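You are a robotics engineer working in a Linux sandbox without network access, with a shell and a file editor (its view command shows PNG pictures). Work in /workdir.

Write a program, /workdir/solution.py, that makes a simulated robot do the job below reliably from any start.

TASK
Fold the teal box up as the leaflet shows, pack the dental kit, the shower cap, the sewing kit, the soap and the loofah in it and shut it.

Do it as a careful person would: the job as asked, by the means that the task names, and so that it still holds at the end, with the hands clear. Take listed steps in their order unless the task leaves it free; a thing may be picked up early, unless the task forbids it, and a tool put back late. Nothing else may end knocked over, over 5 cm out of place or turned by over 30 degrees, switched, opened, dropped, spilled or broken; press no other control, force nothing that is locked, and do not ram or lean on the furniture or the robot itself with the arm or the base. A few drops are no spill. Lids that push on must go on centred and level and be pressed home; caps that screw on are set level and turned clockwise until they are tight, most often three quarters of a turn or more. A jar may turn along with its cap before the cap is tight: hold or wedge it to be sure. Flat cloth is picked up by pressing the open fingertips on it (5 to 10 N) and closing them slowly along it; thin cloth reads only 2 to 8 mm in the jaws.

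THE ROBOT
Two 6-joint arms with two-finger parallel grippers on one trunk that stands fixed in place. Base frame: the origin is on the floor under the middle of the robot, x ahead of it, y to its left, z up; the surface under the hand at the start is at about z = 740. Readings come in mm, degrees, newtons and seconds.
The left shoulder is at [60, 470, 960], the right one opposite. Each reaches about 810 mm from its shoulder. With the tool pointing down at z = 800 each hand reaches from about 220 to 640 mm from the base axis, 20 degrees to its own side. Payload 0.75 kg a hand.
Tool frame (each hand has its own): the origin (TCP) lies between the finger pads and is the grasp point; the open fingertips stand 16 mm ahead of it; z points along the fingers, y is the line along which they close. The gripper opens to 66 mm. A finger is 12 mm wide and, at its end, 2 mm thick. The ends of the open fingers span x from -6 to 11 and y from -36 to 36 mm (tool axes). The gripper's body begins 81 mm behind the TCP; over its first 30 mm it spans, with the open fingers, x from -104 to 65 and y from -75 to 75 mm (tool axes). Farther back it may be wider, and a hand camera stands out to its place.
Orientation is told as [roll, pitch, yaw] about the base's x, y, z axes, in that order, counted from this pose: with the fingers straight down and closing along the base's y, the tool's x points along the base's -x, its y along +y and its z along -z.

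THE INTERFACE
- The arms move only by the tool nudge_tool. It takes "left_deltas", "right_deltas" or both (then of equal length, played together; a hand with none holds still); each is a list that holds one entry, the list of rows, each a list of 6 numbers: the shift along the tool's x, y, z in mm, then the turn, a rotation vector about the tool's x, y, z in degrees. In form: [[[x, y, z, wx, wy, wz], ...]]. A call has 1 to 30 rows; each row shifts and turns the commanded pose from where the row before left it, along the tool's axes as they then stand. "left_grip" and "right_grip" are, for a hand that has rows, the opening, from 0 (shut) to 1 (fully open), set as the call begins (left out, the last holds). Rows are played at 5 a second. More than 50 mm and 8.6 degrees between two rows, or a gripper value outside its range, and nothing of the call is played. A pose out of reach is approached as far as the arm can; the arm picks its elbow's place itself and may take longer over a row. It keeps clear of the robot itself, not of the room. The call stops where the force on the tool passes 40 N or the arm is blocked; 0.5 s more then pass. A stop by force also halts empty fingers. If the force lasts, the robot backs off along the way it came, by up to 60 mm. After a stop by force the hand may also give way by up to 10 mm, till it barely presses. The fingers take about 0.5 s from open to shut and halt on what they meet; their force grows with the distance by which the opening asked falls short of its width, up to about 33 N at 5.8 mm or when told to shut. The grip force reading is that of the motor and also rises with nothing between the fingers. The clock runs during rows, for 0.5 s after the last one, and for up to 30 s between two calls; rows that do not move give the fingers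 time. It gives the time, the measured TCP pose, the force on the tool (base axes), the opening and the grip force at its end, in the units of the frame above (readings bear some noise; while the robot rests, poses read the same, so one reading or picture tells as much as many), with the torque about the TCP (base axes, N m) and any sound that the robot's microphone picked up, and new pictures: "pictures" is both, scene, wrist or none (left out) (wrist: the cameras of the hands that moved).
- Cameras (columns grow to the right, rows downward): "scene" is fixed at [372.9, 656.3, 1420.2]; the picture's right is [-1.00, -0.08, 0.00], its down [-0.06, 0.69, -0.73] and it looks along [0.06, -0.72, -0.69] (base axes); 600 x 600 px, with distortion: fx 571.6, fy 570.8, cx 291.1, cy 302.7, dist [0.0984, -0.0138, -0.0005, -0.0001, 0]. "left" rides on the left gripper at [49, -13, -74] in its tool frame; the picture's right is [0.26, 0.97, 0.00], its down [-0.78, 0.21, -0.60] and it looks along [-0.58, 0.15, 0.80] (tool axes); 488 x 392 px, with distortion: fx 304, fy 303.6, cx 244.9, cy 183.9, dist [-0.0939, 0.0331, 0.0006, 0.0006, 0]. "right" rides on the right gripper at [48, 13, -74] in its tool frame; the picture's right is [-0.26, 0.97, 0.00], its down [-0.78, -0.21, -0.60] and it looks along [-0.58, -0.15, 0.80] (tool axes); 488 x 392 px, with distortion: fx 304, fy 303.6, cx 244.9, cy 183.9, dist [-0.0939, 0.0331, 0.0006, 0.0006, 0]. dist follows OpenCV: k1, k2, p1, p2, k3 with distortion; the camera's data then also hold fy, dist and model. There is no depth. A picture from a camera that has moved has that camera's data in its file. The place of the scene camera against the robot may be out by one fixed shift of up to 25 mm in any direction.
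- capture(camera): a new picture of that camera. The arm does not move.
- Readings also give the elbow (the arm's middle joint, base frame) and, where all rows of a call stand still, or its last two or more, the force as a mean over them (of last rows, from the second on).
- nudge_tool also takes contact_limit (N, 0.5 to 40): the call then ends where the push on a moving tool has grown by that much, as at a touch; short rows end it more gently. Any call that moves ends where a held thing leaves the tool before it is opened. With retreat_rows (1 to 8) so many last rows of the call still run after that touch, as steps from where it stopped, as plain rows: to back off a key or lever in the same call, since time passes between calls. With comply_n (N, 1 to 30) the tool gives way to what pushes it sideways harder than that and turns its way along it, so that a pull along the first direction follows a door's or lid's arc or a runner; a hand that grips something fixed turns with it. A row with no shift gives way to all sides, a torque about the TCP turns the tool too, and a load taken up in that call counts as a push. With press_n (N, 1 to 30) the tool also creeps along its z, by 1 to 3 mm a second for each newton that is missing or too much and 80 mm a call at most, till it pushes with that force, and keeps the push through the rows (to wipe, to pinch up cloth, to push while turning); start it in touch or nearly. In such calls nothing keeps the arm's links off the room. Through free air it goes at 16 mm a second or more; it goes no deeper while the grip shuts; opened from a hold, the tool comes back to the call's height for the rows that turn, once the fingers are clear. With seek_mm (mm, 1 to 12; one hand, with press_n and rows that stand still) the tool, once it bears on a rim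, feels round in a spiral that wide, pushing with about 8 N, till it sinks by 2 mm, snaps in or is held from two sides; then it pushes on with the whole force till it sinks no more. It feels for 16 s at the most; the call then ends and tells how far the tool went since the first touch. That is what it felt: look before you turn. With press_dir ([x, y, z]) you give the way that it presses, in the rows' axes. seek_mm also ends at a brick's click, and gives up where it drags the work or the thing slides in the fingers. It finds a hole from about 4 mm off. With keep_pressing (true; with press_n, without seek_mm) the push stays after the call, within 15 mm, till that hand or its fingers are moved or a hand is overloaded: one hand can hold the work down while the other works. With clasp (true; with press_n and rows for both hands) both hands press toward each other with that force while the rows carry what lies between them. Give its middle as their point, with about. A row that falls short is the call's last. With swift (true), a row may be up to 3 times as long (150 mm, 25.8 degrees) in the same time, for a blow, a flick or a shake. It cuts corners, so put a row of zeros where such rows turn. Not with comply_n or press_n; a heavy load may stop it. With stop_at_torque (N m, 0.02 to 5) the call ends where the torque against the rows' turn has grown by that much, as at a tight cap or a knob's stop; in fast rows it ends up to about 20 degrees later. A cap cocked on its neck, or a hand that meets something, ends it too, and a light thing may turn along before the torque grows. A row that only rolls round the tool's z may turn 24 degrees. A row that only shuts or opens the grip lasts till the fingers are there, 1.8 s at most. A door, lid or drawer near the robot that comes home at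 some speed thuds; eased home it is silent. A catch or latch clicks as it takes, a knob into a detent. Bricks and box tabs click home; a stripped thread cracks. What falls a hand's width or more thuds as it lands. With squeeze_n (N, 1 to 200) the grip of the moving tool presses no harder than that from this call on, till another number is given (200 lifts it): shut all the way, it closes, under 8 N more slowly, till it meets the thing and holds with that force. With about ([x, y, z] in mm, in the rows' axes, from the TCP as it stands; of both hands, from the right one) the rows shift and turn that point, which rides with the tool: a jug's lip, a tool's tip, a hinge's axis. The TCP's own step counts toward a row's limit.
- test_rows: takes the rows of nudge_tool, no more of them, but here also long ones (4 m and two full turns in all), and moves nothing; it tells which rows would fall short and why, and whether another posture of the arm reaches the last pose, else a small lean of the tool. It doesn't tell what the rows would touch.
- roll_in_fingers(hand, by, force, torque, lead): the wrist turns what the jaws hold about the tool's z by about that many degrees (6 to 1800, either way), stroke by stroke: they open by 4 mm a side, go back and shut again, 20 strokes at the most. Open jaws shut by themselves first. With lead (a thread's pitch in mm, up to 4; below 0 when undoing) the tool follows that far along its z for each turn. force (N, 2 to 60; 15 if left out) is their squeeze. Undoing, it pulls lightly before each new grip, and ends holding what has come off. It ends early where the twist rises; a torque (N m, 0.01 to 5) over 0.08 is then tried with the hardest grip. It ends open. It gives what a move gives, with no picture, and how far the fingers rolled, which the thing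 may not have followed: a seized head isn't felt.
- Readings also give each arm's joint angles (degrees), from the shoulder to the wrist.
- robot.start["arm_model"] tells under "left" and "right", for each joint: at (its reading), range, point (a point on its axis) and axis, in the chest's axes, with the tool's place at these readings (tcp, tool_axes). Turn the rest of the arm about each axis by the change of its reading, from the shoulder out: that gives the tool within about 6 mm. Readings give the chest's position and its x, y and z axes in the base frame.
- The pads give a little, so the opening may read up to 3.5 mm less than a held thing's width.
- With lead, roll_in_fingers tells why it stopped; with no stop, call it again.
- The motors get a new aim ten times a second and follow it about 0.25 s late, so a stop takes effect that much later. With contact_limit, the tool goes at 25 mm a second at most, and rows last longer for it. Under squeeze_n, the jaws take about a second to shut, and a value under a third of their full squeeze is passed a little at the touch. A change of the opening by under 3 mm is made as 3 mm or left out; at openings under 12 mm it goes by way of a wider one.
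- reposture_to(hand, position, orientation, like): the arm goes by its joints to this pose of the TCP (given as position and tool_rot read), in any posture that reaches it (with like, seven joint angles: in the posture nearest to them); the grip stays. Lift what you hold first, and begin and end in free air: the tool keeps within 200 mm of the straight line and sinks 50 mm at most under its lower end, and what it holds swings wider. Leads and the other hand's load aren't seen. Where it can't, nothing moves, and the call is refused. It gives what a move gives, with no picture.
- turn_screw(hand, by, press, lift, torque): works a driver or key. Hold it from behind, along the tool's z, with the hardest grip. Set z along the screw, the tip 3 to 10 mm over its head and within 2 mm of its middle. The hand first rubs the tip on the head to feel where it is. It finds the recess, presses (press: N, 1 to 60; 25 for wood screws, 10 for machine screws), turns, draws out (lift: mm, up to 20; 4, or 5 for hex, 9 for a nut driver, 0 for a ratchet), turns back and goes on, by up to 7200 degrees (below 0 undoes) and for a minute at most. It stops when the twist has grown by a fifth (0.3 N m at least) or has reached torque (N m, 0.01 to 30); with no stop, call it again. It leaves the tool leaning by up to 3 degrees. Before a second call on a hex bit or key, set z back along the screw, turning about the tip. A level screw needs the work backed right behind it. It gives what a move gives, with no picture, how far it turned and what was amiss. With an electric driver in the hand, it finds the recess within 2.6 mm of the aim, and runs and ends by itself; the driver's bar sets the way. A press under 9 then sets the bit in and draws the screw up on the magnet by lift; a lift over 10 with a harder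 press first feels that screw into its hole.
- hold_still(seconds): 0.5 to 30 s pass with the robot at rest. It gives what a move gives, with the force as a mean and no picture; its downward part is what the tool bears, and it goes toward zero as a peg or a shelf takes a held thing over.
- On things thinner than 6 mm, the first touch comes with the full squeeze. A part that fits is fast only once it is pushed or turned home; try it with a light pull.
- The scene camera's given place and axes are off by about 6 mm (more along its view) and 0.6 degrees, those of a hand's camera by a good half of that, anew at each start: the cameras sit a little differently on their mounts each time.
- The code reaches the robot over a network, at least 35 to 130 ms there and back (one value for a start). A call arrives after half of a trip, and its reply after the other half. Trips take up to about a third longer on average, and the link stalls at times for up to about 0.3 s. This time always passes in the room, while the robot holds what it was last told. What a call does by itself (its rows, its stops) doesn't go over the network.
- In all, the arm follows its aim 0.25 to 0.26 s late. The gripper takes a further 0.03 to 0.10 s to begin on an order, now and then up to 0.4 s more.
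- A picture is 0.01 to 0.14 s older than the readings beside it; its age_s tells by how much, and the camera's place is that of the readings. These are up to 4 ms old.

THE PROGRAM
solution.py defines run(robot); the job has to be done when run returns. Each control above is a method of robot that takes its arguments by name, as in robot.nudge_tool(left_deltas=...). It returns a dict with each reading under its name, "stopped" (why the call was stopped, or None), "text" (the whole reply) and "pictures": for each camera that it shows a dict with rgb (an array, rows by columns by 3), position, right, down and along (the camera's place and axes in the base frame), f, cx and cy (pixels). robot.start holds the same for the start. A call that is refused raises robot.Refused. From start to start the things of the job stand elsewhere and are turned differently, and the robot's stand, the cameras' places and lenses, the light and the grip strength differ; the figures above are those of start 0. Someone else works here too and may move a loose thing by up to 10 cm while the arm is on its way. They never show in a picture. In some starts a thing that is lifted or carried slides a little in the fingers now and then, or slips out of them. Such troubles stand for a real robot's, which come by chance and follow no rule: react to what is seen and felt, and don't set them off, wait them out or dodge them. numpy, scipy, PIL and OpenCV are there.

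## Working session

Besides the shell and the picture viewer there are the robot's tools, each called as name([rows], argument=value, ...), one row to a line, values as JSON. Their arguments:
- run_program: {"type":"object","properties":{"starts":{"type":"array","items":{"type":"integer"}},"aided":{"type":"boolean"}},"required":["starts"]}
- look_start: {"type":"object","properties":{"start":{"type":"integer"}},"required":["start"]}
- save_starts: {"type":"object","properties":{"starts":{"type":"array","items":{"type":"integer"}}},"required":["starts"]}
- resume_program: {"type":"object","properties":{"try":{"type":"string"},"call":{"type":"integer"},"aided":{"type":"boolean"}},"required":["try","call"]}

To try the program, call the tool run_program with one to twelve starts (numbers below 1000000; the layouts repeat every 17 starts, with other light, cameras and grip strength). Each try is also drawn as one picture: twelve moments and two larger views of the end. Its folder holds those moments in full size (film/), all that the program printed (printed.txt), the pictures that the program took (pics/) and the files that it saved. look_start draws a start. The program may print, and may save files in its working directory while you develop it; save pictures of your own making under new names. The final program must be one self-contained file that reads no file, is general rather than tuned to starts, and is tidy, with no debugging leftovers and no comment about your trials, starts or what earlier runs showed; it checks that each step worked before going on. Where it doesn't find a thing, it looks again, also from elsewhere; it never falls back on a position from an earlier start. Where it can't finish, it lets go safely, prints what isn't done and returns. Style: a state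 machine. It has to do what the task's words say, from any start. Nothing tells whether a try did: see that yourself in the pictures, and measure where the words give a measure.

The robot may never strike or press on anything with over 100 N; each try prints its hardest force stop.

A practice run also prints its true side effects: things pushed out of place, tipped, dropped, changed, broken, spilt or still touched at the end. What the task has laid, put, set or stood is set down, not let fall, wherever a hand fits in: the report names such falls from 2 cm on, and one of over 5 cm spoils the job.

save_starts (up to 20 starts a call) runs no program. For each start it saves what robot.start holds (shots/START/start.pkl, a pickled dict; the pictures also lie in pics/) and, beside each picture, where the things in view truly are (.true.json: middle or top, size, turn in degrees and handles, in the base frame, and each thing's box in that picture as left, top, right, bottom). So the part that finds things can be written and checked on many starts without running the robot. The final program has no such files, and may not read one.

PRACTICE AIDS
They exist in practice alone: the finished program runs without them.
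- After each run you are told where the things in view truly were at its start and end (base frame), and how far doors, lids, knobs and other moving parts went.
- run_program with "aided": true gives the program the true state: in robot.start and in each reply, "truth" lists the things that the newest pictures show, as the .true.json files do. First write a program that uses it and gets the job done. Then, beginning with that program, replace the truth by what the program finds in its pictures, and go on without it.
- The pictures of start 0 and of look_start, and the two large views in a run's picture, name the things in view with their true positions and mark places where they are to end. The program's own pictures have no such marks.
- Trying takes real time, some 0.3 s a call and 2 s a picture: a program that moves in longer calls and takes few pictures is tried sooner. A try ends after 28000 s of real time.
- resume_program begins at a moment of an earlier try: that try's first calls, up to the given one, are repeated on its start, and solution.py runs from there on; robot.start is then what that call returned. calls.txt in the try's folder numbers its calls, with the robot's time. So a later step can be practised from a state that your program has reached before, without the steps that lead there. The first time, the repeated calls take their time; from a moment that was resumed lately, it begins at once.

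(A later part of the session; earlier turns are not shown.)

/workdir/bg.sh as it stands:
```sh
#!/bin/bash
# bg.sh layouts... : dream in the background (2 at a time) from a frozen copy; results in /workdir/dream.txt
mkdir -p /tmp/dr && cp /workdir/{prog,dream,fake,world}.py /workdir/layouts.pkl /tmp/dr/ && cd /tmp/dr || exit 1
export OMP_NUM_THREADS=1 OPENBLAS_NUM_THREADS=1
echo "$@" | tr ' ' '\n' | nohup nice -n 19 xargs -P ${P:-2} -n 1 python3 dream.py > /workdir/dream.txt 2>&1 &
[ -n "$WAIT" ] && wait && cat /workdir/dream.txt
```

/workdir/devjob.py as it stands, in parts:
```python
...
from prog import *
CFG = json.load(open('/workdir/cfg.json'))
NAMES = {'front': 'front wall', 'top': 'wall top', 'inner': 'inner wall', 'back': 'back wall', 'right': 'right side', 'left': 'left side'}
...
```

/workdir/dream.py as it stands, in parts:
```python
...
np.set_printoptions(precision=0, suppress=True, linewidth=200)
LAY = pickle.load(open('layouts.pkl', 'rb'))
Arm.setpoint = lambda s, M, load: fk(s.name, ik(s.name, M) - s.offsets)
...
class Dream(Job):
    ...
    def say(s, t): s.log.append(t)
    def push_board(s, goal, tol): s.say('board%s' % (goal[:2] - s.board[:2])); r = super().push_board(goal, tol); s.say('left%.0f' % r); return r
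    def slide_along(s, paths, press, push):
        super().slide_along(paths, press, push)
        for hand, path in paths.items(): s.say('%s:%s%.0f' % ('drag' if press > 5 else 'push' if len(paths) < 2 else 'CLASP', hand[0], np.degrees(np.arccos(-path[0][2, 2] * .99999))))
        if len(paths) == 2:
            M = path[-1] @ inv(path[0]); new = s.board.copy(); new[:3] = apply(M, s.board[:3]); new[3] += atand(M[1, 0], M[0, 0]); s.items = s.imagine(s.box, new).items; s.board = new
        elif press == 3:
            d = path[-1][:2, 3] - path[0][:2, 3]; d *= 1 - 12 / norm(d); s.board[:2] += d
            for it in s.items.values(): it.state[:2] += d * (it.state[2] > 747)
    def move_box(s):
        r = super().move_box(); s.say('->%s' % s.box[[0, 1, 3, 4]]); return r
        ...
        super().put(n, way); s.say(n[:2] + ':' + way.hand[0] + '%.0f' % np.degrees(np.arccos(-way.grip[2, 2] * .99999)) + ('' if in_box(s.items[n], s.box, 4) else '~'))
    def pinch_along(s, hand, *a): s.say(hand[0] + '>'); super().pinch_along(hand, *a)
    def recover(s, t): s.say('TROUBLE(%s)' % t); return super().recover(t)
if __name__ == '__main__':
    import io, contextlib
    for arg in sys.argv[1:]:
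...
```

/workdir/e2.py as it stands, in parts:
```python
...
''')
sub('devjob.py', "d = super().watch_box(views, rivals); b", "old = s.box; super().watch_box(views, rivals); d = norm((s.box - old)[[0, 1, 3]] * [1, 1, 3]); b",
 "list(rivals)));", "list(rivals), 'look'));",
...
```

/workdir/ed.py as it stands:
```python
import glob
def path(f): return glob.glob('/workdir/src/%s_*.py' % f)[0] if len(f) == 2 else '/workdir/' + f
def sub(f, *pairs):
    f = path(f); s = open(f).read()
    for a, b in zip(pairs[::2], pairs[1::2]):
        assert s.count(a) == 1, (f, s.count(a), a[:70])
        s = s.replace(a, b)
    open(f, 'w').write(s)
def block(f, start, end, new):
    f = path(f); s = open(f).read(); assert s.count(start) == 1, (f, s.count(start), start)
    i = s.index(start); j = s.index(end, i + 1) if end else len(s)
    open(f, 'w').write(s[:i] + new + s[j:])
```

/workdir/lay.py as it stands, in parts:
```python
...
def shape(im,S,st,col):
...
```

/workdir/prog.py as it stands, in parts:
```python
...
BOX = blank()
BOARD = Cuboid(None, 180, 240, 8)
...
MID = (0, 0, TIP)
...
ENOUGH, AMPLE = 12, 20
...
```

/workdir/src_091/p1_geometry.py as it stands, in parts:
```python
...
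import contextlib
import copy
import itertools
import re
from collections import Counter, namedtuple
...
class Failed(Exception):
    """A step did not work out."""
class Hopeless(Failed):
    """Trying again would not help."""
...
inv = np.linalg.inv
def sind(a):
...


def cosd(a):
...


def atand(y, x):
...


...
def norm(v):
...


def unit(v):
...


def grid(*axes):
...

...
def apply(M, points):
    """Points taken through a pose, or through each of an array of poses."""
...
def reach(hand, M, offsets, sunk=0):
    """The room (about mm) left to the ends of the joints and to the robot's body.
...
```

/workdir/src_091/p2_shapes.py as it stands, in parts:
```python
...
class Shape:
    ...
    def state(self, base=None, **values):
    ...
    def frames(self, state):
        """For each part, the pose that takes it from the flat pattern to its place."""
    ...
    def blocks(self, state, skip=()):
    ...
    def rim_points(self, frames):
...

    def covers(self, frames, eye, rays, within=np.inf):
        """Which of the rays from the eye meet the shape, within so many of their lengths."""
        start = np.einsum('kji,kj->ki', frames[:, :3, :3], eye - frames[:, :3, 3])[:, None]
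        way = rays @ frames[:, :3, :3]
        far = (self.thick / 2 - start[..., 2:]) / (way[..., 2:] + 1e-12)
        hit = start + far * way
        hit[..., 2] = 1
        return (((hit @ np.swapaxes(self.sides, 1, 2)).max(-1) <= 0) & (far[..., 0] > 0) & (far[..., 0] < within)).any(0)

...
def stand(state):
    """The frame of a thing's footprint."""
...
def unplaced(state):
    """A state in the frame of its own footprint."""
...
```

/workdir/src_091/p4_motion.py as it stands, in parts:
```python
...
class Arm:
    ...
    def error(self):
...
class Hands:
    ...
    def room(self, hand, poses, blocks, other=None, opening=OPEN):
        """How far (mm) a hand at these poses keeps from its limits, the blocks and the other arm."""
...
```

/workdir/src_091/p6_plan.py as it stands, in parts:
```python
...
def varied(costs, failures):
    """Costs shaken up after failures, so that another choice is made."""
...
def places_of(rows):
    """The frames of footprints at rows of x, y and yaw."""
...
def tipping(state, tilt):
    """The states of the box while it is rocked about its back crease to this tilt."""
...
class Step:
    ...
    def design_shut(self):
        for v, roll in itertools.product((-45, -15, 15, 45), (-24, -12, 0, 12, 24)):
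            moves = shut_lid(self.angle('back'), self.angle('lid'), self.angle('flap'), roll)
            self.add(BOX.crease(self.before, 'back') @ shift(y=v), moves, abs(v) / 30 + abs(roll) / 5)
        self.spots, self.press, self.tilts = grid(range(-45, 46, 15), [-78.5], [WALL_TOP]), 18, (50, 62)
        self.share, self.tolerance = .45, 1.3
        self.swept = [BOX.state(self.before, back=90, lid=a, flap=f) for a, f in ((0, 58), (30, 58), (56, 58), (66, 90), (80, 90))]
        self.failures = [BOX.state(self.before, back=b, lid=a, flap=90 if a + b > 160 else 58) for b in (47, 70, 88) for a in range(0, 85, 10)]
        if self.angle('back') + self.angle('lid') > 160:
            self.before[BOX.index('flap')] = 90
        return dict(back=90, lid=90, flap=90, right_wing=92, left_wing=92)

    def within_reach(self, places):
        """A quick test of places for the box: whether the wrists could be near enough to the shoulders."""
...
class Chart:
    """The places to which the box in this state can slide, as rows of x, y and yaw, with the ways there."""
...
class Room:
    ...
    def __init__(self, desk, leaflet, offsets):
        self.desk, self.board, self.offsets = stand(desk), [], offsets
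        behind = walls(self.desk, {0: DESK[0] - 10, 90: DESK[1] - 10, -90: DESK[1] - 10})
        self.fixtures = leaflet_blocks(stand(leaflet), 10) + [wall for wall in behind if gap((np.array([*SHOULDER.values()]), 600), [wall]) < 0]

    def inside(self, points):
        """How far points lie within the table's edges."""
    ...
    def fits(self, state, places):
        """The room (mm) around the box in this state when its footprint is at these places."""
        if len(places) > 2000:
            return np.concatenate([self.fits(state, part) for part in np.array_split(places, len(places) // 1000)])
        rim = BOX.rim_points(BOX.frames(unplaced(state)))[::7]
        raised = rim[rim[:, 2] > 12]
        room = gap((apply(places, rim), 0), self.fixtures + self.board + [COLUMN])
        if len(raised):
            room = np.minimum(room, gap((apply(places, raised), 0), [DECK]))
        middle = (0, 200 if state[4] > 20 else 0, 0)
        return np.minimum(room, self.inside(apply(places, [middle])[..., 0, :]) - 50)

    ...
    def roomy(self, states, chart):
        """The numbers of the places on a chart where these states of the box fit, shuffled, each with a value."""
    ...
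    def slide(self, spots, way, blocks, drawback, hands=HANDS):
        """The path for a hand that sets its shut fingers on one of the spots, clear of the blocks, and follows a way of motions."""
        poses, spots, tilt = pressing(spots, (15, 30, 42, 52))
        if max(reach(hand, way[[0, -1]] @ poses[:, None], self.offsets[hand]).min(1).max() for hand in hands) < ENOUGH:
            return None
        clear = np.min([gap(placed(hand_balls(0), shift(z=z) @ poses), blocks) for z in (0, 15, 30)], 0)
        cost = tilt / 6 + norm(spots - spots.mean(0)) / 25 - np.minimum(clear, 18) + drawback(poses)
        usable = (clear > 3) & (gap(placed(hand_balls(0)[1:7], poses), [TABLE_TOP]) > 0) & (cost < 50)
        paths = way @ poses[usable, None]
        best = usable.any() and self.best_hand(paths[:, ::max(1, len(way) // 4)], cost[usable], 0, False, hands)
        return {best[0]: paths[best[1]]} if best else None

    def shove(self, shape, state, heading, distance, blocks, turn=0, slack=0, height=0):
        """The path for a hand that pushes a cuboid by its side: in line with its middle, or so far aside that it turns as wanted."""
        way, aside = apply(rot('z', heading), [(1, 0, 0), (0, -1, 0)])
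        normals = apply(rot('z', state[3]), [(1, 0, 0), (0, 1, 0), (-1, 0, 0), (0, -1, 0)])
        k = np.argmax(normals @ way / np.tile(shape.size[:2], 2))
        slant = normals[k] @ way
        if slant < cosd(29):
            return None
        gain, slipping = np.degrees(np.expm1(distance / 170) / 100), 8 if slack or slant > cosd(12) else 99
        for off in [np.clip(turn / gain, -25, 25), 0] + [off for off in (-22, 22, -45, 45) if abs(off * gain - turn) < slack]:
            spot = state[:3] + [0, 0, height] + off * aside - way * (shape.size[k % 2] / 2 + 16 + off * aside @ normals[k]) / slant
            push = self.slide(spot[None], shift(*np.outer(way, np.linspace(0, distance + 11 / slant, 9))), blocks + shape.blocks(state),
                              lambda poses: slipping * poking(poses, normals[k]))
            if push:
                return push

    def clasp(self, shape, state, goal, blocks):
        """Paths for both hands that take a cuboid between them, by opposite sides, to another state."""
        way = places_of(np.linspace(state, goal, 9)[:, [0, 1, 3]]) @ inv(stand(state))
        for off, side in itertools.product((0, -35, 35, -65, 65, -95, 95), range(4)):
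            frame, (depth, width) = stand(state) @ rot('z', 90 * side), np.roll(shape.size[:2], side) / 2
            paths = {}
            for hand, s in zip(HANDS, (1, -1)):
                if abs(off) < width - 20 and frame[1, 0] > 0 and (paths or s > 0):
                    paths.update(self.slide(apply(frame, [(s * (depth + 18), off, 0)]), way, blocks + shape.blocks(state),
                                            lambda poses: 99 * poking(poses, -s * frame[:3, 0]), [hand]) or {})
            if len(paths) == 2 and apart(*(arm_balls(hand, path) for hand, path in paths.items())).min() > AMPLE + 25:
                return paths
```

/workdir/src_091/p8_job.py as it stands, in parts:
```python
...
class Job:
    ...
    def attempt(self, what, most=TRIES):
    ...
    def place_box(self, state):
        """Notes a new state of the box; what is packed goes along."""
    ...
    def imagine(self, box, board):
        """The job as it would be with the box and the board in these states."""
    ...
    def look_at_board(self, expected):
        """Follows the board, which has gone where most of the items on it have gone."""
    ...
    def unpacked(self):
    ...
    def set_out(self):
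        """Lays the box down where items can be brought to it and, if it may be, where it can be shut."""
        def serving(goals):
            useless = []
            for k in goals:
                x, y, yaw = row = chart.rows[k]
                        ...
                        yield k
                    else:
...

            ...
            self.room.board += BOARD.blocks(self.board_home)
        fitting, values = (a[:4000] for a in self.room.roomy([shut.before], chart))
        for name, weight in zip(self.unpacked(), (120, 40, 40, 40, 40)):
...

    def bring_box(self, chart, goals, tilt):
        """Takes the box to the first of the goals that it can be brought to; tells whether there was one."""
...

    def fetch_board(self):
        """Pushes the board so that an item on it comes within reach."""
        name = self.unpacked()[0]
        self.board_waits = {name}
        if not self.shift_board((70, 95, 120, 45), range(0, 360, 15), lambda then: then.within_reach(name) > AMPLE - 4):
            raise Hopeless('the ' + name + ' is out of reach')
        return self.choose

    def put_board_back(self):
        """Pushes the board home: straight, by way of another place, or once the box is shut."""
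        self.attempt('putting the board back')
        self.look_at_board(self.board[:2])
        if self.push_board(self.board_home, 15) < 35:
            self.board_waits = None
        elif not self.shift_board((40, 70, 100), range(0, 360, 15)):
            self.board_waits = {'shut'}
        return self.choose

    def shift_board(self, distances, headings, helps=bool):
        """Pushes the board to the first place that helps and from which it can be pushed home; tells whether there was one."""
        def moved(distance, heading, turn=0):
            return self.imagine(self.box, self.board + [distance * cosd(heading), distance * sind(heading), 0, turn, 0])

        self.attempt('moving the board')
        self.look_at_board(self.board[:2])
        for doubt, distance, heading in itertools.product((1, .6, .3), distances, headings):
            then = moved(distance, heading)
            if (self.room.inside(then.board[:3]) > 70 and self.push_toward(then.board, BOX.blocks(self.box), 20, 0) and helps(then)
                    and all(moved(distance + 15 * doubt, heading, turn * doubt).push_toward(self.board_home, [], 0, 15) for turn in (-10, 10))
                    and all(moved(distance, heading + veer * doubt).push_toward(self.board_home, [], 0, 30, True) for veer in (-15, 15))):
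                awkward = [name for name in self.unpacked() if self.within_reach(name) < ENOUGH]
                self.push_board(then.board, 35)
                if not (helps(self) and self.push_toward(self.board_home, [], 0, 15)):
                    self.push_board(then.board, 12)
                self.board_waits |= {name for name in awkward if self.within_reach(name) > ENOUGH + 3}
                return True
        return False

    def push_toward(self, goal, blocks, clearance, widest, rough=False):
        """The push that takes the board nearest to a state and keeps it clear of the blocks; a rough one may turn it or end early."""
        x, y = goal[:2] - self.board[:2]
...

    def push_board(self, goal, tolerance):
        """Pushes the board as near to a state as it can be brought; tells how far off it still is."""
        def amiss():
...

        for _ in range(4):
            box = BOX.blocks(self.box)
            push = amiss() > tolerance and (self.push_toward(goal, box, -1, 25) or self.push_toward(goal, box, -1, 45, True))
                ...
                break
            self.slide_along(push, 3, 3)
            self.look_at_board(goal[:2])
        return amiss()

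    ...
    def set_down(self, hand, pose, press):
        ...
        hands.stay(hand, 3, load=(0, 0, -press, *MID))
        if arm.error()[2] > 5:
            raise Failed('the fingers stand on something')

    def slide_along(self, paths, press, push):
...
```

```bash
cd /workdir && sed -n 1,25p src/p1_geometry.py && cat > t2.py <<'E'
from ed import *
sub('p1', "import copy\n", "import copy\nimport functools\n")
sub('p2', """    def covers(self, frames""", """    def corners(self, frames):
        return np.concatenate([apply(frame, np.insert(outline, 2, 0, 1)) for frame, outline in zip(frames, self.outlines)])

    def covers(self, frames""")
sub('p6', """        rim = BOX.rim_points(BOX.frames(unplaced(state)))[::7]
        raised = rim[rim[:, 2] > 12]
""", """        frames = BOX.frames(unplaced(state))
        rim, corners = BOX.rim_points(frames)[::7], BOX.corners(frames)
        raised = np.r_[rim[rim[:, 2] > 12], corners[corners[:, 2] > 12]]
""",
"""for b in (47, 70, 88) for a in range(0, 85, 10)]
""", """for b in (47, 70, 88) for a in range(0, 85, 10)]
        self.failures += [BOX.state(self.before, back=b, lid=0, flap=58) for b in (12, 22, 32)]
""",
"""        self.desk, self.board, self.offsets = stand(desk), [], offsets
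""", """        self.desk, self.board, self.offsets, self.missteps = stand(desk), [], offsets, 0
""",
"""        cost = tilt / 6 + norm(spots - spots.mean(0)) / 25 - np.minimum(clear, 18) + drawback(poses)
""", """        cost = varied(tilt / 6 + norm(spots - spots.mean(0)) / 25 - np.minimum(clear, 18) + drawback(poses), self.missteps)
""",
"""        for off in [np.clip(turn / gain, -25, 25), 0] +""", """        extra = 5 * (self.missteps % 3)
        for off in [np.clip(turn / gain, -35, 35), 0] +""",
"(shape.size[k % 2] / 2 + 16 + off", "(shape.size[k % 2] / 2 + 16 + extra + off",
"distance + 11 / slant", "distance + (11 + extra) / slant",
"""        for off, side in itertools.product((0, -35, 35, -65, 65, -95, 95), range(4)):
""", """        for off, side in itertools.product(np.roll((0, -35, 35, -65, 65, -95, 95), -2 * self.missteps), range(4)):
""")
sub('p8', """        if arm.error()[2] > 5:
            raise Failed('the fingers stand on something')""", """        if arm.error()[2] > 5:
            self.room.missteps += 1
            raise Failed('the fingers stand on something')""",
"self.room.roomy([shut.before], chart))", "self.room.roomy(tipping(self.box, 0)[::-3], chart))")
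block('p8', "    def fetch_board(self):", "    def push_toward(", '''    def fetch_board(self):
        """Pushes the board so that an item on it comes within reach."""
        name = self.unpacked()[0]
        self.board_waits = {name}
        if self.shift_board((70, 95, 120, 45), range(0, 360, 15), (0, -25, 25), lambda then: then.within_reach(name) > AMPLE - 4):
            return self.choose
        if not self.stand_off():
            raise Hopeless('the ' + name + ' is out of reach')
        return self.fetch_board

    def put_board_back(self):
        """Pushes the board home: straight, with the box out of the way, by way of another place, or once the box is shut."""
        self.attempt('putting the board back')
        self.look_at_board(self.board[:2])
        if self.push_board(self.board_home, 15) < 35:
            self.board_waits = None
        elif not self.stand_off() and not self.shift_board((40, 70, 100), range(0, 360, 15), (self.board_home[3] - self.board[3], 0)):
            self.board_waits = {'shut'}
        return self.choose

    def stand_off(self):
        """Takes the box farther from the board's home; tells whether that could be done."""
        chart, rim = Chart(self.room, self.box), BOX.rim_points(BOX.frames(unplaced(self.box)))[::13]
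        far = np.minimum(norm((apply(places_of(chart.rows), rim) - self.board_home[:3])[..., :2]).min(1), 260)
        goals = [k for k in self.room.roomy([self.box], chart)[0] if far[k] > far[0] + 30][:400]
        return self.bring_box(chart, sorted(goals, key=lambda k: chart.far[k] / 30 - far[k]), 0)

    def shift_board(self, distances, headings, turns=(0,), helps=bool):
        """Pushes the board to the first place that helps and from which it can be pushed home; tells whether there was one."""
        def moved(turn, distance, heading):
            return self.imagine(self.box, self.board + [distance * cosd(heading), distance * sind(heading), 0, turn, 0])

        @functools.cache
        def useful(way):
            then = moved(*way)
            return self.room.inside(then.board[:3]) > 70 and self.push_toward(then.board, BOX.blocks(self.box), 20, 0) and helps(then)

        self.attempt('moving the board', 12)
        self.look_at_board(self.board[:2])
        for doubt, way in itertools.product((1, .6, .3), itertools.product(turns, distances, headings)):
            if (useful(way) and all(moved(*way + doubt * off).push_toward(self.board_home, [], 0, 15) for off in grid((-10, 10), [15], [0]))
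                    and all(moved(*way + doubt * off).push_toward(self.board_home, [], 0, 30, True) for off in grid([0], [0], (-15, 15)))):
                goal, awkward = moved(*way).board, [name for name in self.unpacked() if self.within_reach(name) < ENOUGH]
                self.push_board(goal, 35)
                if not (helps(self) and self.push_toward(self.board_home, [], 0, 15)):
                    self.push_board(goal, 12)
                self.board_waits |= {name for name in awkward if self.within_reach(name) > ENOUGH + 3}
                return True
        return False

''')
sub('p8', """        for _ in range(4):
            box = BOX.blocks(self.box)""", """        for _ in range(5):
            box = BOX.blocks(self.box)""",
"""            self.slide_along(push, 3, 3)
""", """            if len(push) == 1 and norm(goal[:2] - self.board[:2]) > 85:
                push = {hand: path[:5] for hand, path in push.items()}
            self.slide_along(push, 3, 3)
""",
'"""Pushes the board as near to a state as it can be brought; tells how far off it still is."""', '"""Pushes the board as near to a state as it can be brought, with one hand only half a long way at a time; tells how far off it still is."""')
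sub('dream.py', """            d = path[-1][:2, 3] - path[0][:2, 3]; d *= 1 - 12 / norm(d); s.board[:2] += d
            for it in s.items.values(): it.state[:2] += d * (it.state[2] > 747)
""", """            p, q = apply(path[[0, -1]], [MID])[:, 0]; new = s.board.copy(); v = unit(q - p); cof = np.r_[s.rng.normal(0, 22, 2), 0] * SCATTER
            for _ in range(int(norm(q - p))):
                p = p + v
                if (abs(apply(inv(stand(new)), p))[:2] < BOARD.size[:2] / 2 + 5).all():
                    r = (p - apply(stand(new), cof))[:2]; w = (r[0] * v[1] - r[1] * v[0]) / (r @ r + 7500); e = (new[:3] - p)[:2]
                    new[:2] += v[:2] + w * np.array([-e[1], e[0]]); new[3] += np.degrees(w)
            new[:2] += v[:2] * s.rng.uniform(-5, 12) * SCATTER
            s.items = s.imagine(s.box, new).items; s.board = new
        if press == 3: s.say('@%s' % (s.board - s.board_home)[[0, 1, 3]])
""",
"new[3] += atand(M[1, 0], M[0, 0]); s.items", "new[3] += atand(M[1, 0], M[0, 0]); new[[0, 1, 3]] += s.rng.normal(0, [4, 4, 2]) * SCATTER; s.items",
"LAY = pickle", "SCATTER = float(os.environ.get('SCATTER', 1))\nLAY = pickle",
"        n = arg\n", "        n = arg; j.rng = np.random.default_rng(list(arg.encode()))\n",
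"def pinch_along(s, hand, *a): s.say(hand[0] + '>'); super().pinch_along(hand, *a)", """def pinch_along(s, hand, *a): s.say(hand[0] + '>'); super().pinch_along(hand, *a)
    def stand_off(s): r = super().stand_off(); s.say('OFF%s' % (r and s.box[[0, 1, 3]])); return r
    def look_at_box(s, *a, **k):
        s.place_box(s.box + np.r_[s.rng.normal(0, [2, 2, 0, .6]), 0 * s.box[4:]] * SCATTER); super().look_at_box(*a, **k)""")
E
python3 t2.py && ./build.sh && python3 --version && time WAIT=1 ./bg.sh 091_start93:596 091_start97:666 | cut -c1-600
```

```text
"""Folds the teal mailer box, packs the five sundries into it and shuts it.

Lengths are in mm, angles in degrees, forces in N. Poses are 4x4 matrices.
"""
import contextlib
import copy
import itertools
import re
from collections import Counter, namedtuple

import cv2
import numpy as np
from scipy.ndimage import map_coordinates
from scipy.sparse import csgraph, csr_matrix
from scipy.spatial import cKDTree
from scipy.spatial.transform import Rotation

TABLE = 740.0
HANDS = ('left', 'right')
OTHER = {'left': 'right', 'right': 'left'}


class Failed(Exception):
    """A step did not work out."""

Python 3.13.15
091_start97:666 TROUBLE('Room' object has no attribute 'missteps') TROUBLE('Room' object has no attribute 'missteps') TROUBLE('Room' object has no attribute 'missteps') TROUBLE('Room' object has no attribute 'missteps') TROUBLE('Room' object has no attribute 'missteps') TROUBLE('Room' object has no attribute 'missteps') TROUBLE('Room' object has no attribute 'missteps') TROUBLE('Room' object has no attribute 'missteps') TROUBLE(pushing an item keeps failing) | FAIL sim 49 calls 45 pics 24 cpu 7 low 18
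091_start93:596 TROUBLE('Room' object has no attribute 'missteps') TROUBLE('Room' object has no attribute 'missteps') TROUBLE('Room' object has no attribute 'missteps') TROUBLE('Room' object has no attribute 'missteps') TROUBLE('Room' object has no attribute 'missteps') TROUBLE('Room' object has no attribute 'missteps') TROUBLE('Room' object has no attribute 'missteps') TROUBLE('Room' object has no attribute 'missteps') TROUBLE(pushing an item keeps failing) | FAIL sim 68 calls 53 pics 48 cpu 11 low 74
real	0m11.048s
user	0m17.717s
sys	0m0.077s
```

```bash
cd /workdir && python3 - <<'E'
from ed import *
sub('dream.py', "SCATTER = float", "Room.missteps = 0\nSCATTER = float")
sub('devjob.py', "CFG = json", "Room.missteps = 0\nCFG = json")
E
time WAIT=1 ./bg.sh 091_start93:596 091_start97:666 | cut -c1-800
```

```text
091_start97:666 board[-48 -82] push:l30 @[-20 -33 -8] push:l30 @[-29 -66 -5] left34 board[-11 -5] left34 board[29 66] push:r15 @[-20 13  5] CLASP:l42 CLASP:r15 @[ 3 9 -3] left9 l> =>[322 139 340] so:l48~ so:l24 s:L15 | DONE sim 216 calls 112 pics 49 cpu 27 low 19
091_start93:596 l> OFF[322 246 -47] board[-116 -31] CLASP:l42 CLASP:r15 @[-73 -24 -24] left5 board[-2 5] left5 de:r36~ de:l24 board[73 24] LOW1 LOW3 LOW7 LOW7 CLASP:l15 CLASP:r15 @[10 -1 1] left2 l> ->[340 169 -53  0] s:L15 | DONE sim 208 calls 107 pics 51 cpu 65 low 1
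real	1m5.976s
user	1m31.914s
sys	0m0.579s
```

```bash
cd /workdir && cp -r src src_092 && P=2 ./bg.sh 25 26 29 19 42 43 46 22 23 31 59 60 63 20 27 28 30 33
```

```text
(no output)
```

run_program(starts=[110,111,114,104,127,128,131,108], aided=true)

```text
start 110: the program ran to its end; ended at 1310 s after 735 calls; force stops 4, the hardest at 48 N; side effects: none; picture: runs/092_start110/film.png
truly, at the start (base frame, mm): teal box middle [287.0, 174.0, 741.0], turned 38.0 degrees; dental kit middle [604.0, -9.0, 758.0], turned -54.0 degrees; teal box inside top [286.0, 175.0, 743.0], turned 38.0 degrees; shower cap middle [510.0, -18.0, 758.0], turned -54.0 degrees; sewing kit middle [566.0, -96.0, 756.0], turned -54.0 degrees; soap middle [438.0, -70.0, 757.0], turned -54.0 degrees; loofah middle [495.0, -148.0, 759.0], turned -54.0 degrees; teal box right side middle [387.0, 252.0, 741.0], turned to 0.0 degrees (shut 90.0, open 0.0); teal box right front ear middle [456.0, 164.0, 741.0], turned to -0.0 degrees (shut 90.0, open 0.0); teal box front wall middle [356.0, 85.0, 741.0], turned to -0.0 degrees (shut 90.0, open 0.0); sundries board middle [530.0, -63.0, 744.0], turned -54.0 degrees; teal box wall top middle [374.0, 63.0, 741.0], turned to -0.0 degrees (shut 90.0, open 0.0); teal box inner wall middle [391.0, 40.0, 741.0], turned to -0.0 degrees (shut 90.0, open 0.0); teal box right back ear middle [317.0, 340.0, 741.0], turned to 0.0 degrees (shut 90.0, open 0.0); teal box back wall middle [217.0, 262.0, 741.0], turned to -0.0 degrees (shut 90.0, open 0.0); teal box left front ear middle [256.0, 7.0, 741.0], turned to -0.0 degrees (shut 90.0, open 0.0)
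truly, at the end (base frame, mm): welcome box leaflet middle [591.0, 422.0, 873.0], turned -46.0 degrees; teal box back wall middle [403.0, 149.0, 767.0], turned to 87.6 degrees (shut 90.0, open 0.0); teal box left lid wing middle [276.0, 155.0, 772.0], turned to 96.0 degrees (shut 90.0, open 0.0); teal box left side middle [269.0, 156.0, 767.0], turned to 90.0 degrees (shut 90.0, open 0.0)
truly, parts that move: teal box right side turns from 90 (shut) to 0 (open) degrees: 0 at the start, 0 to 160.4 on the way, 90 at the end; teal box right front ear turns from 90 (shut) to 0 (open) degrees: -0 at the start, -74.9 to 159.2 on the way, 89.6 at the end; teal box front wall turns from 90 (shut) to 0 (open) degrees: -0 at the start, -2.1 to 90.5 on the way, 89.5 at the end; teal box wall top turns from 90 (shut) to 0 (open) degrees: -0 at the start, -0.3 to 119 on the way, 94.9 at the end; teal box inner wall turns from 90 (shut) to 0 (open) degrees: -0 at the start, -0 to 109.1 on the way, 84.3 at the end; teal box right back ear turns from 90 (shut) to 0 (open) degrees: 0 at the start, -74.8 to 161.1 on the way, 89.4 at the end; teal box back wall turns from 90 (shut) to 0 (open) degrees: -0 at the start, -1.1 to 90.7 on the way, 87.6 at the end; teal box left front ear turns from 90 (shut) to 0 (open) degrees: -0 at the start, -78.1 to 156.3 on the way, 89.6 at the end

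start 111: the program ran to its end; ended at 1015 s after 545 calls; force stops 0; side effects: sundries board was pushed out of place; picture: runs/092_start111/film.png
truly, at the start (base frame, mm): teal box middle [312.0, 274.0, 741.0], turned 55.0 degrees; dental kit middle [627.0, 40.0, 758.0], turned -68.0 degrees; teal box inside top [311.0, 275.0, 743.0], turned 55.0 degrees; shower cap middle [533.0, 54.0, 758.0], turned -68.0 degrees; sewing kit middle [569.0, -35.0, 756.0], turned -68.0 degrees; soap middle [451.0, 21.0, 757.0], turned -68.0 degrees; loofah middle [487.0, -68.0, 759.0], turned -68.0 degrees; welcome box leaflet middle [617.0, 402.0, 873.0], turned -38.0 degrees; teal box right front ear middle [478.0, 312.0, 741.0], turned to -0.0 degrees (shut 90.0, open 0.0); teal box right side middle [386.0, 378.0, 741.0], turned to 0.0 degrees (shut 90.0, open 0.0); teal box left front ear middle [330.0, 106.0, 741.0], turned to -0.0 degrees (shut 90.0, open 0.0); sundries board middle [542.0, 6.0, 744.0], turned -68.0 degrees; teal box front wall middle [404.0, 209.0, 741.0], turned to -0.0 degrees (shut 90.0, open 0.0); teal box wall top middle [427.0, 192.0, 741.0], turned to -0.0 degrees (shut 90.0, open 0.0); teal box right back ear middle [295.0, 443.0, 741.0], turned to 0.0 degrees (shut 90.0, open 0.0); teal box inner wall middle [451.0, 176.0, 741.0], turned to -0.0 degrees (shut 90.0, open 0.0)
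truly, at the end (base frame, mm): teal box middle [554.0, 197.0, 789.0], turned 119.0 degrees; dental kit middle [757.0, -39.0, 758.0], turned -33.0 degrees; teal box inside top [552.0, 196.0, 789.0], turned 119.0 degrees; shower cap middle [673.0, -82.0, 758.0], turned -34.0 degrees; sewing kit middle [752.0, -135.0, 756.0], turned -34.0 degrees; soap middle [635.0, -163.0, 757.0], turned -36.0 degrees; loofah middle [704.0, -209.0, 759.0], turned -34.0 degrees; teal box left lid wing middle [417.0, 13.0, 761.0], turned to 98.3 degrees (shut 90.0, open 0.0); teal box lid flap middle [294.0, 52.0, 760.0], turned to 59.9 degrees (shut 90.0, open 0.0); teal box lid middle [375.0, 97.0, 742.0], turned to -0.4 degrees (shut 90.0, open 0.0); teal box left back ear middle [515.0, 92.0, 764.0], turned to 87.7 degrees (shut 90.0, open 0.0); teal box right lid wing middle [323.0, 183.0, 761.0], turned to 79.8 degrees (shut 90.0, open 0.0); teal box left side middle [591.0, 101.0, 811.0], turned to 89.9 degrees (shut 90.0, open 0.0); teal box back wall middle [468.0, 149.0, 742.0], turned to 33.7 degrees (shut 90.0, open 0.0); teal box right back ear middle [444.0, 220.0, 764.0], turned to 87.4 degrees (shut 90.0, open 0.0); teal box wall top middle [590.0, 217.0, 878.0], turned to 90.3 degrees (shut 90.0, open 0.0)
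truly, parts that move: teal box right front ear turns from 90 (shut) to 0 (open) degrees: -0 at the start, -73.2 to 160.3 on the way, 89.6 at the end; teal box right side turns from 90 (shut) to 0 (open) degrees: 0 at the start, 0 to 159.4 on the way, 89.9 at the end; teal box left front ear turns from 90 (shut) to 0 (open) degrees: -0 at the start, -76.2 to 162.1 on the way, 89.6 at the end; teal box front wall turns from 90 (shut) to 0 (open) degrees: -0 at the start, -1 to 90.5 on the way, 89.4 at the end; teal box wall top turns from 90 (shut) to 0 (open) degrees: -0 at the start, -0.1 to 126.9 on the way, 90.3 at the end; teal box right back ear turns from 90 (shut) to 0 (open) degrees: 0 at the start, -73.2 to 155.6 on the way, 87.4 at the end; teal box inner wall turns from 90 (shut) to 0 (open) degrees: -0 at the start, -0 to 109.1 on the way, 88.9 at the end; teal box left side turns from 90 (shut) to 0 (open) degrees: 0 at the start, 0 to 160.4 on the way, 89.9 at the end

start 114: the program ran to its end; ended at 1433 s after 822 calls; force stops 1, the hardest at 41 N; side effects: none; picture: runs/092_start114/film.png
truly, at the start (base frame, mm): teal box middle [296.0, 210.0, 741.0], turned 80.0 degrees; dental kit middle [514.0, -6.0, 758.0], turned 133.0 degrees; teal box inside top [294.0, 211.0, 743.0], turned 80.0 degrees; shower cap middle [607.0, 14.0, 758.0], turned 133.0 degrees; sewing kit middle [541.0, 85.0, 756.0], turned 133.0 degrees; soap middle [671.0, 75.0, 757.0], turned 133.0 degrees; loofah middle [606.0, 145.0, 759.0], turned 133.0 degrees; teal box right front ear middle [429.0, 316.0, 741.0], turned to -0.0 degrees (shut 90.0, open 0.0); teal box front wall middle [407.0, 191.0, 741.0], turned to -0.0 degrees (shut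 90.0, open 0.0); teal box wall top middle [435.0, 186.0, 741.0], turned to -0.0 degrees (shut 90.0, open 0.0); teal box inner wall middle [463.0, 181.0, 741.0], turned to -0.0 degrees (shut 90.0, open 0.0); teal box right side middle [318.0, 336.0, 741.0], turned to 0.0 degrees (shut 90.0, open 0.0); teal box left front ear middle [385.0, 66.0, 741.0], turned to -0.0 degrees (shut 90.0, open 0.0); teal box right back ear middle [208.0, 355.0, 741.0], turned to 0.0 degrees (shut 90.0, open 0.0); teal box back wall middle [185.0, 230.0, 741.0], turned to -0.0 degrees (shut 90.0, open 0.0); teal box left side middle [274.0, 85.0, 741.0], turned to 0.0 degrees (shut 90.0, open 0.0)
truly, at the end (base frame, mm): teal box middle [399.0, 184.0, 742.0], turned -46.0 degrees; welcome box leaflet middle [629.0, 454.0, 873.0], turned -48.0 degrees; teal box left lid wing middle [336.0, 255.0, 773.0], turned to 96.7 degrees (shut 90.0, open 0.0); teal box left side middle [329.0, 257.0, 767.0], turned to 89.9 degrees (shut 90.0, open 0.0); teal box back wall middle [462.0, 245.0, 767.0], turned to 87.5 degrees (shut 90.0, open 0.0); teal box lid middle [404.0, 189.0, 792.0], turned to 92.5 degrees (shut 90.0, open 0.0); teal box wall top middle [339.0, 126.0, 792.0], turned to 95.0 degrees (shut 90.0, open 0.0); teal box lid flap middle [345.0, 132.0, 771.0], turned to 87.2 degrees (shut 90.0, open 0.0); teal box inner wall middle [342.0, 129.0, 767.0], turned to 84.2 degrees (shut 90.0, open 0.0); teal box front wall middle [337.0, 124.0, 767.0], turned to 89.5 degrees (shut 90.0, open 0.0); teal box right lid wing middle [468.0, 119.0, 773.0], turned to 96.5 degrees (shut 90.0, open 0.0); teal box right side middle [470.0, 111.0, 767.0], turned to 89.9 degrees (shut 90.0, open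 0.0)
truly, parts that move: teal box right front ear turns from 90 (shut) to 0 (open) degrees: -0 at the start, -78.8 to 158.2 on the way, 89.6 at the end; teal box front wall turns from 90 (shut) to 0 (open) degrees: -0 at the start, -1.5 to 90.5 on the way, 89.5 at the end; teal box wall top turns from 90 (shut) to 0 (open) degrees: -0 at the start, -0.4 to 123.6 on the way, 95 at the end; teal box inner wall turns from 90 (shut) to 0 (open) degrees: -0 at the start, -0 to 108.9 on the way, 84.2 at the end; teal box right side turns from 90 (shut) to 0 (open) degrees: 0 at the start, 0 to 161.3 on the way, 89.9 at the end; teal box left front ear turns from 90 (shut) to 0 (open) degrees: -0 at the start, -77.9 to 156.8 on the way, 89.6 at the end; teal box right back ear turns from 90 (shut) to 0 (open) degrees: 0 at the start, -78.7 to 161.6 on the way, 89.5 at the end; teal box back wall turns from 90 (shut) to 0 (open) degrees: -0 at the start, -1.5 to 91.1 on the way, 87.5 at the end

start 104: the program ran to its end; ended at 1237 s after 727 calls; force stops 1, the hardest at 41 N; side effects: none; picture: runs/092_start104/film.png
truly, at the start (base frame, mm): teal box middle [274.0, 194.0, 741.0], turned 43.0 degrees; dental kit middle [569.0, 12.0, 758.0], turned -25.0 degrees; teal box inside top [273.0, 196.0, 743.0], turned 43.0 degrees; shower cap middle [490.0, -42.0, 758.0], turned -25.0 degrees; sewing kit middle [577.0, -83.0, 756.0], turned -25.0 degrees; soap middle [453.0, -122.0, 757.0], turned -25.0 degrees; loofah middle [540.0, -162.0, 759.0], turned -25.0 degrees; teal box left front ear middle [257.0, 25.0, 741.0], turned to -0.0 degrees (shut 90.0, open 0.0); teal box front wall middle [350.0, 112.0, 741.0], turned to -0.0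 degrees (shut 90.0, open 0.0); teal box inner wall middle [389.0, 70.0, 741.0], turned to -0.0 degrees (shut 90.0, open 0.0); teal box wall top middle [370.0, 90.0, 741.0], turned to -0.0 degrees (shut 90.0, open 0.0); sundries board middle [530.0, -71.0, 744.0], turned -25.0 degrees; teal box right side middle [368.0, 280.0, 741.0], turned to 0.0 degrees (shut 90.0, open 0.0); teal box left side middle [181.0, 108.0, 741.0], turned to 0.0 degrees (shut 90.0, open 0.0); teal box right front ear middle [444.0, 198.0, 741.0], turned to -0.0 degrees (shut 90.0, open 0.0); teal box back wall middle [198.0, 277.0, 741.0], turned to -0.0 degrees (shut 90.0, open 0.0)
truly, at the end (base frame, mm): welcome box leaflet middle [549.0, 446.0, 873.0], turned -56.0 degrees; teal box back wall middle [358.0, 131.0, 767.0], turned to 87.6 degrees (shut 90.0, open 0.0)
truly, parts that move: teal box left front ear turns from 90 (shut) to 0 (open) degrees: -0 at the start, -78.9 to 159.6 on the way, 89.6 at the end; teal box front wall turns from 90 (shut) to 0 (open) degrees: -0 at the start, -2.5 to 90.5 on the way, 89.5 at the end; teal box inner wall turns from 90 (shut) to 0 (open) degrees: -0 at the start, -0 to 109 on the way, 84.2 at the end; teal box wall top turns from 90 (shut) to 0 (open) degrees: -0 at the start, -0.3 to 128.6 on the way, 94.9 at the end; teal box right side turns from 90 (shut) to 0 (open) degrees: 0 at the start, 0 to 161.5 on the way, 90.2 at the end; teal box left side turns from 90 (shut) to 0 (open) degrees: 0 at the start, 0 to 161.3 on the way, 91.5 at the end; teal box right front ear turns from 90 (shut) to 0 (open) degrees: -0 at the start, -78.9 to 160.3 on the way, 89.6 at the end; teal box back wall turns from 90 (shut) to 0 (open) degrees: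 -0 at the start, -0.8 to 91 on the way, 87.6 at the end

start 127: the program ran to its end; ended at 1207 s after 682 calls; force stops 1, the hardest at 40 N; side effects: none; picture: runs/092_start127/film.png
truly, at the start (base frame, mm): teal box middle [287.0, 174.0, 741.0], turned 38.0 degrees; dental kit middle [604.0, -9.0, 758.0], turned -54.0 degrees; teal box inside top [286.0, 175.0, 743.0], turned 38.0 degrees; shower cap middle [510.0, -18.0, 758.0], turned -54.0 degrees; sewing kit middle [566.0, -96.0, 756.0], turned -54.0 degrees; soap middle [438.0, -70.0, 757.0], turned -54.0 degrees; loofah middle [495.0, -148.0, 759.0], turned -54.0 degrees; teal box front wall middle [356.0, 85.0, 741.0], turned to -0.0 degrees (shut 90.0, open 0.0); teal box wall top middle [374.0, 63.0, 741.0], turned to -0.0 degrees (shut 90.0, open 0.0); teal box inner wall middle [391.0, 40.0, 741.0], turned to -0.0 degrees (shut 90.0, open 0.0); teal box right side middle [387.0, 252.0, 741.0], turned to 0.0 degrees (shut 90.0, open 0.0); teal box right front ear middle [456.0, 164.0, 741.0], turned to -0.0 degrees (shut 90.0, open 0.0); teal box left front ear middle [256.0, 7.0, 741.0], turned to -0.0 degrees (shut 90.0, open 0.0); teal box left side middle [187.0, 95.0, 741.0], turned to 0.0 degrees (shut 90.0, open 0.0); teal box back wall middle [217.0, 262.0, 741.0], turned to -0.0 degrees (shut 90.0, open 0.0); teal box right back ear middle [317.0, 340.0, 741.0], turned to 0.0 degrees (shut 90.0, open 0.0)
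truly, at the end (base frame, mm): teal box middle [332.0, 113.0, 742.0], turned -29.0 degrees; welcome box leaflet middle [591.0, 422.0, 873.0], turned -46.0 degrees; teal box back wall middle [375.0, 189.0, 767.0], turned to 87.6 degrees (shut 90.0, open 0.0); teal box left lid wing middle [251.0, 163.0, 772.0], turned to 96.2 degrees (shut 90.0, open 0.0); teal box left side middle [243.0, 163.0, 767.0], turned to 89.8 degrees (shut 90.0, open 0.0); teal box lid middle [335.0, 119.0, 792.0], turned to 92.9 degrees (shut 90.0, open 0.0)
truly, parts that move: teal box front wall turns from 90 (shut) to 0 (open) degrees: -0 at the start, -4.2 to 90.5 on the way, 89.5 at the end; teal box wall top turns from 90 (shut) to 0 (open) degrees: -0 at the start, -0.4 to 125.9 on the way, 94.9 at the end; teal box inner wall turns from 90 (shut) to 0 (open) degrees: -0 at the start, -0 to 108.9 on the way, 84.3 at the end; teal box right side turns from 90 (shut) to 0 (open) degrees: 0 at the start, 0 to 160.5 on the way, 89.8 at the end; teal box right front ear turns from 90 (shut) to 0 (open) degrees: -0 at the start, -75.9 to 161.6 on the way, 89.6 at the end; teal box left front ear turns from 90 (shut) to 0 (open) degrees: -0 at the start, -78.1 to 162.7 on the way, 89.6 at the end; teal box left side turns from 90 (shut) to 0 (open) degrees: 0 at the start, 0 to 160.9 on the way, 89.8 at the end; teal box back wall turns from 90 (shut) to 0 (open) degrees: -0 at the start, -1.1 to 91.3 on the way, 87.6 at the end

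start 128: the program ran to its end; ended at 1307 s after 742 calls; force stops 1, the hardest at 40 N; side effects: none; picture: runs/092_start128/film.png
truly, at the start (base frame, mm): teal box middle [312.0, 274.0, 741.0], turned 55.0 degrees; dental kit middle [627.0, 40.0, 758.0], turned -68.0 degrees; shower cap middle [533.0, 54.0, 758.0], turned -68.0 degrees; sewing kit middle [569.0, -35.0, 756.0], turned -68.0 degrees; soap middle [451.0, 21.0, 757.0], turned -68.0 degrees; loofah middle [487.0, -68.0, 759.0], turned -68.0 degrees; welcome box leaflet middle [617.0, 402.0, 873.0], turned -38.0 degrees; teal box right front ear middle [478.0, 312.0, 741.0], turned to -0.0 degrees (shut 90.0, open 0.0); teal box right side middle [386.0, 378.0, 741.0], turned to 0.0 degrees (shut 90.0, open 0.0); teal box front wall middle [404.0, 209.0, 741.0], turned to -0.0 degrees (shut 90.0, open 0.0); teal box wall top middle [427.0, 192.0, 741.0], turned to -0.0 degrees (shut 90.0, open 0.0); teal box inner wall middle [451.0, 176.0, 741.0], turned to -0.0 degrees (shut 90.0, open 0.0); teal box left front ear middle [330.0, 106.0, 741.0], turned to -0.0 degrees (shut 90.0, open 0.0); teal box right back ear middle [295.0, 443.0, 741.0], turned to 0.0 degrees (shut 90.0, open 0.0); teal box back wall middle [221.0, 339.0, 741.0], turned to -0.0 degrees (shut 90.0, open 0.0); teal box left side middle [239.0, 171.0, 741.0], turned to 0.0 degrees (shut 90.0, open 0.0)
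truly, at the end (base frame, mm): teal box middle [328.0, 173.0, 742.0], turned 7.0 degrees; welcome box leaflet middle [617.0, 402.0, 873.0], turned -38.0 degrees; teal box back wall middle [317.0, 260.0, 767.0], turned to 87.6 degrees (shut 90.0, open 0.0); teal box right lid wing middle [421.0, 189.0, 771.0], turned to 96.3 degrees (shut 90.0, open 0.0); teal box lid middle [327.0, 180.0, 790.0], turned to 93.8 degrees (shut 90.0, open 0.0); teal box right side middle [429.0, 186.0, 767.0], turned to 89.8 degrees (shut 90.0, open 0.0); teal box left lid wing middle [233.0, 166.0, 771.0], turned to 96.4 degrees (shut 90.0, open 0.0); teal box left side middle [227.0, 161.0, 767.0], turned to 89.8 degrees (shut 90.0, open 0.0)
truly, parts that move: teal box right front ear turns from 90 (shut) to 0 (open) degrees: -0 at the start, -75.7 to 158.8 on the way, 89.6 at the end; teal box right side turns from 90 (shut) to 0 (open) degrees: 0 at the start, 0 to 160.5 on the way, 89.8 at the end; teal box front wall turns from 90 (shut) to 0 (open) degrees: -0 at the start, -1.7 to 90.5 on the way, 89.5 at the end; teal box wall top turns from 90 (shut) to 0 (open) degrees: -0 at the start, -0.3 to 130.5 on the way, 94.9 at the end; teal box inner wall turns from 90 (shut) to 0 (open) degrees: -0 at the start, -0 to 101.8 on the way, 84.2 at the end; teal box left front ear turns from 90 (shut) to 0 (open) degrees: -0 at the start, -76.5 to 156.6 on the way, 89.6 at the end; teal box right back ear turns from 90 (shut) to 0 (open) degrees: 0 at the start, -75.6 to 160.6 on the way, 89.5 at the end; teal box back wall turns from 90 (shut) to 0 (open) degrees: -0 at the start, -2.1 to 91.3 on the way, 87.6 at the end

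start 131: the program ran to its end; ended at 1330 s after 782 calls; force stops 1, the hardest at 43 N; side effects: none; picture: runs/092_start131/film.png
truly, at the start (base frame, mm): teal box middle [296.0, 210.0, 741.0], turned 80.0 degrees; dental kit middle [514.0, -6.0, 758.0], turned 133.0 degrees; teal box inside top [294.0, 211.0, 743.0], turned 80.0 degrees; shower cap middle [607.0, 14.0, 758.0], turned 133.0 degrees; sewing kit middle [541.0, 85.0, 756.0], turned 133.0 degrees; soap middle [671.0, 75.0, 757.0], turned 133.0 degrees; loofah middle [606.0, 145.0, 759.0], turned 133.0 degrees; teal box right front ear middle [429.0, 316.0, 741.0], turned to -0.0 degrees (shut 90.0, open 0.0); teal box front wall middle [407.0, 191.0, 741.0], turned to -0.0 degrees (shut 90.0, open 0.0); teal box wall top middle [435.0, 186.0, 741.0], turned to -0.0 degrees (shut 90.0, open 0.0); teal box inner wall middle [463.0, 181.0, 741.0], turned to -0.0 degrees (shut 90.0, open 0.0); teal box right side middle [318.0, 336.0, 741.0], turned to 0.0 degrees (shut 90.0, open 0.0); welcome box leaflet middle [629.0, 454.0, 873.0], turned -48.0 degrees; teal box left front ear middle [385.0, 66.0, 741.0], turned to -0.0 degrees (shut 90.0, open 0.0); teal box right back ear middle [208.0, 355.0, 741.0], turned to 0.0 degrees (shut 90.0, open 0.0); teal box back wall middle [185.0, 230.0, 741.0], turned to -0.0 degrees (shut 90.0, open 0.0)
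truly, at the end (base frame, mm): teal box middle [318.0, 113.0, 742.0], turned -18.0 degrees; welcome box leaflet middle [629.0, 454.0, 873.0], turned -48.0 degrees; teal box back wall middle [345.0, 197.0, 767.0], turned to 87.6 degrees (shut 90.0, open 0.0); teal box lid middle [320.0, 120.0, 791.0], turned to 93.3 degrees (shut 90.0, open 0.0); teal box left lid wing middle [230.0, 146.0, 771.0], turned to 97.2 degrees (shut 90.0, open 0.0); teal box left side middle [222.0, 145.0, 767.0], turned to 89.9 degrees (shut 90.0, open 0.0); teal box right side middle [415.0, 82.0, 767.0], turned to 90.1 degrees (shut 90.0, open 0.0)
truly, parts that move: teal box right front ear turns from 90 (shut) to 0 (open) degrees: -0 at the start, -78.9 to 159.9 on the way, 89.6 at the end; teal box front wall turns from 90 (shut) to 0 (open) degrees: -0 at the start, -0 to 90.5 on the way, 89.5 at the end; teal box wall top turns from 90 (shut) to 0 (open) degrees: -0 at the start, -0 to 129.8 on the way, 95 at the end; teal box inner wall turns from 90 (shut) to 0 (open) degrees: -0 at the start, -0 to 109.1 on the way, 84.2 at the end; teal box right side turns from 90 (shut) to 0 (open) degrees: 0 at the start, 0 to 161.5 on the way, 90.1 at the end; teal box left front ear turns from 90 (shut) to 0 (open) degrees: -0 at the start, -77.6 to 155.6 on the way, 89.6 at the end; teal box right back ear turns from 90 (shut) to 0 (open) degrees: 0 at the start, -78.9 to 160.5 on the way, 89.5 at the end; teal box back wall turns from 90 (shut) to 0 (open) degrees: -0 at the start, -2 to 90.9 on the way, 87.6 at the end

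start 108: the program ran to its end; ended at 1318 s after 748 calls; force stops 1, the hardest at 40 N; side effects: none; picture: runs/092_start108/film.png
truly, at the start (base frame, mm): teal box middle [290.0, 231.0, 741.0], turned 44.0 degrees; dental kit middle [444.0, -115.0, 758.0], turned 142.0 degrees; teal box inside top [288.0, 232.0, 743.0], turned 44.0 degrees; shower cap middle [532.0, -80.0, 758.0], turned 142.0 degrees; sewing kit middle [457.0, -21.0, 756.0], turned 142.0 degrees; soap middle [587.0, -11.0, 757.0], turned 142.0 degrees; loofah middle [511.0, 49.0, 759.0], turned 142.0 degrees; teal box front wall middle [368.0, 150.0, 741.0], turned to -0.0 degrees (shut 90.0, open 0.0); teal box right side middle [381.0, 319.0, 741.0], turned to 0.0 degrees (shut 90.0, open 0.0); teal box wall top middle [388.0, 129.0, 741.0], turned to -0.0 degrees (shut 90.0, open 0.0); teal box right front ear middle [459.0, 238.0, 741.0], turned to -0.0 degrees (shut 90.0, open 0.0); teal box inner wall middle [408.0, 109.0, 741.0], turned to -0.0 degrees (shut 90.0, open 0.0); teal box back wall middle [211.0, 311.0, 741.0], turned to -0.0 degrees (shut 90.0, open 0.0); teal box right back ear middle [303.0, 399.0, 741.0], turned to 0.0 degrees (shut 90.0, open 0.0); teal box left side middle [198.0, 142.0, 741.0], turned to 0.0 degrees (shut 90.0, open 0.0); teal box left front ear middle [277.0, 62.0, 741.0], turned to -0.0 degrees (shut 90.0, open 0.0)
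truly, at the end (base frame, mm): teal box middle [325.0, 104.0, 742.0], turned -27.0 degrees; welcome box leaflet middle [571.0, 509.0, 873.0], turned -47.0 degrees; teal box back wall middle [365.0, 182.0, 767.0], turned to 87.6 degrees (shut 90.0, open 0.0); teal box left lid wing middle [243.0, 150.0, 772.0], turned to 97.0 degrees (shut 90.0, open 0.0); teal box lid middle [329.0, 110.0, 792.0], turned to 92.8 degrees (shut 90.0, open 0.0); teal box left side middle [235.0, 149.0, 767.0], turned to 89.9 degrees (shut 90.0, open 0.0)
truly, parts that move: teal box front wall turns from 90 (shut) to 0 (open) degrees: -0 at the start, -0 to 90.6 on the way, 89.5 at the end; teal box right side turns from 90 (shut) to 0 (open) degrees: 0 at the start, 0 to 161.1 on the way, 90.1 at the end; teal box wall top turns from 90 (shut) to 0 (open) degrees: -0 at the start, -0 to 129.5 on the way, 94.9 at the end; teal box right front ear turns from 90 (shut) to 0 (open) degrees: -0 at the start, -78 to 161.1 on the way, 89.6 at the end; teal box inner wall turns from 90 (shut) to 0 (open) degrees: -0 at the start, -0 to 109.1 on the way, 84.3 at the end; teal box back wall turns from 90 (shut) to 0 (open) degrees: -0 at the start, -1.5 to 91 on the way, 87.6 at the end; teal box right back ear turns from 90 (shut) to 0 (open) degrees: 0 at the start, -78 to 157.4 on the way, 87.8 at the end; teal box left side turns from 90 (shut) to 0 (open) degrees: 0 at the start, 0 to 160.8 on the way, 89.9 at the end
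```

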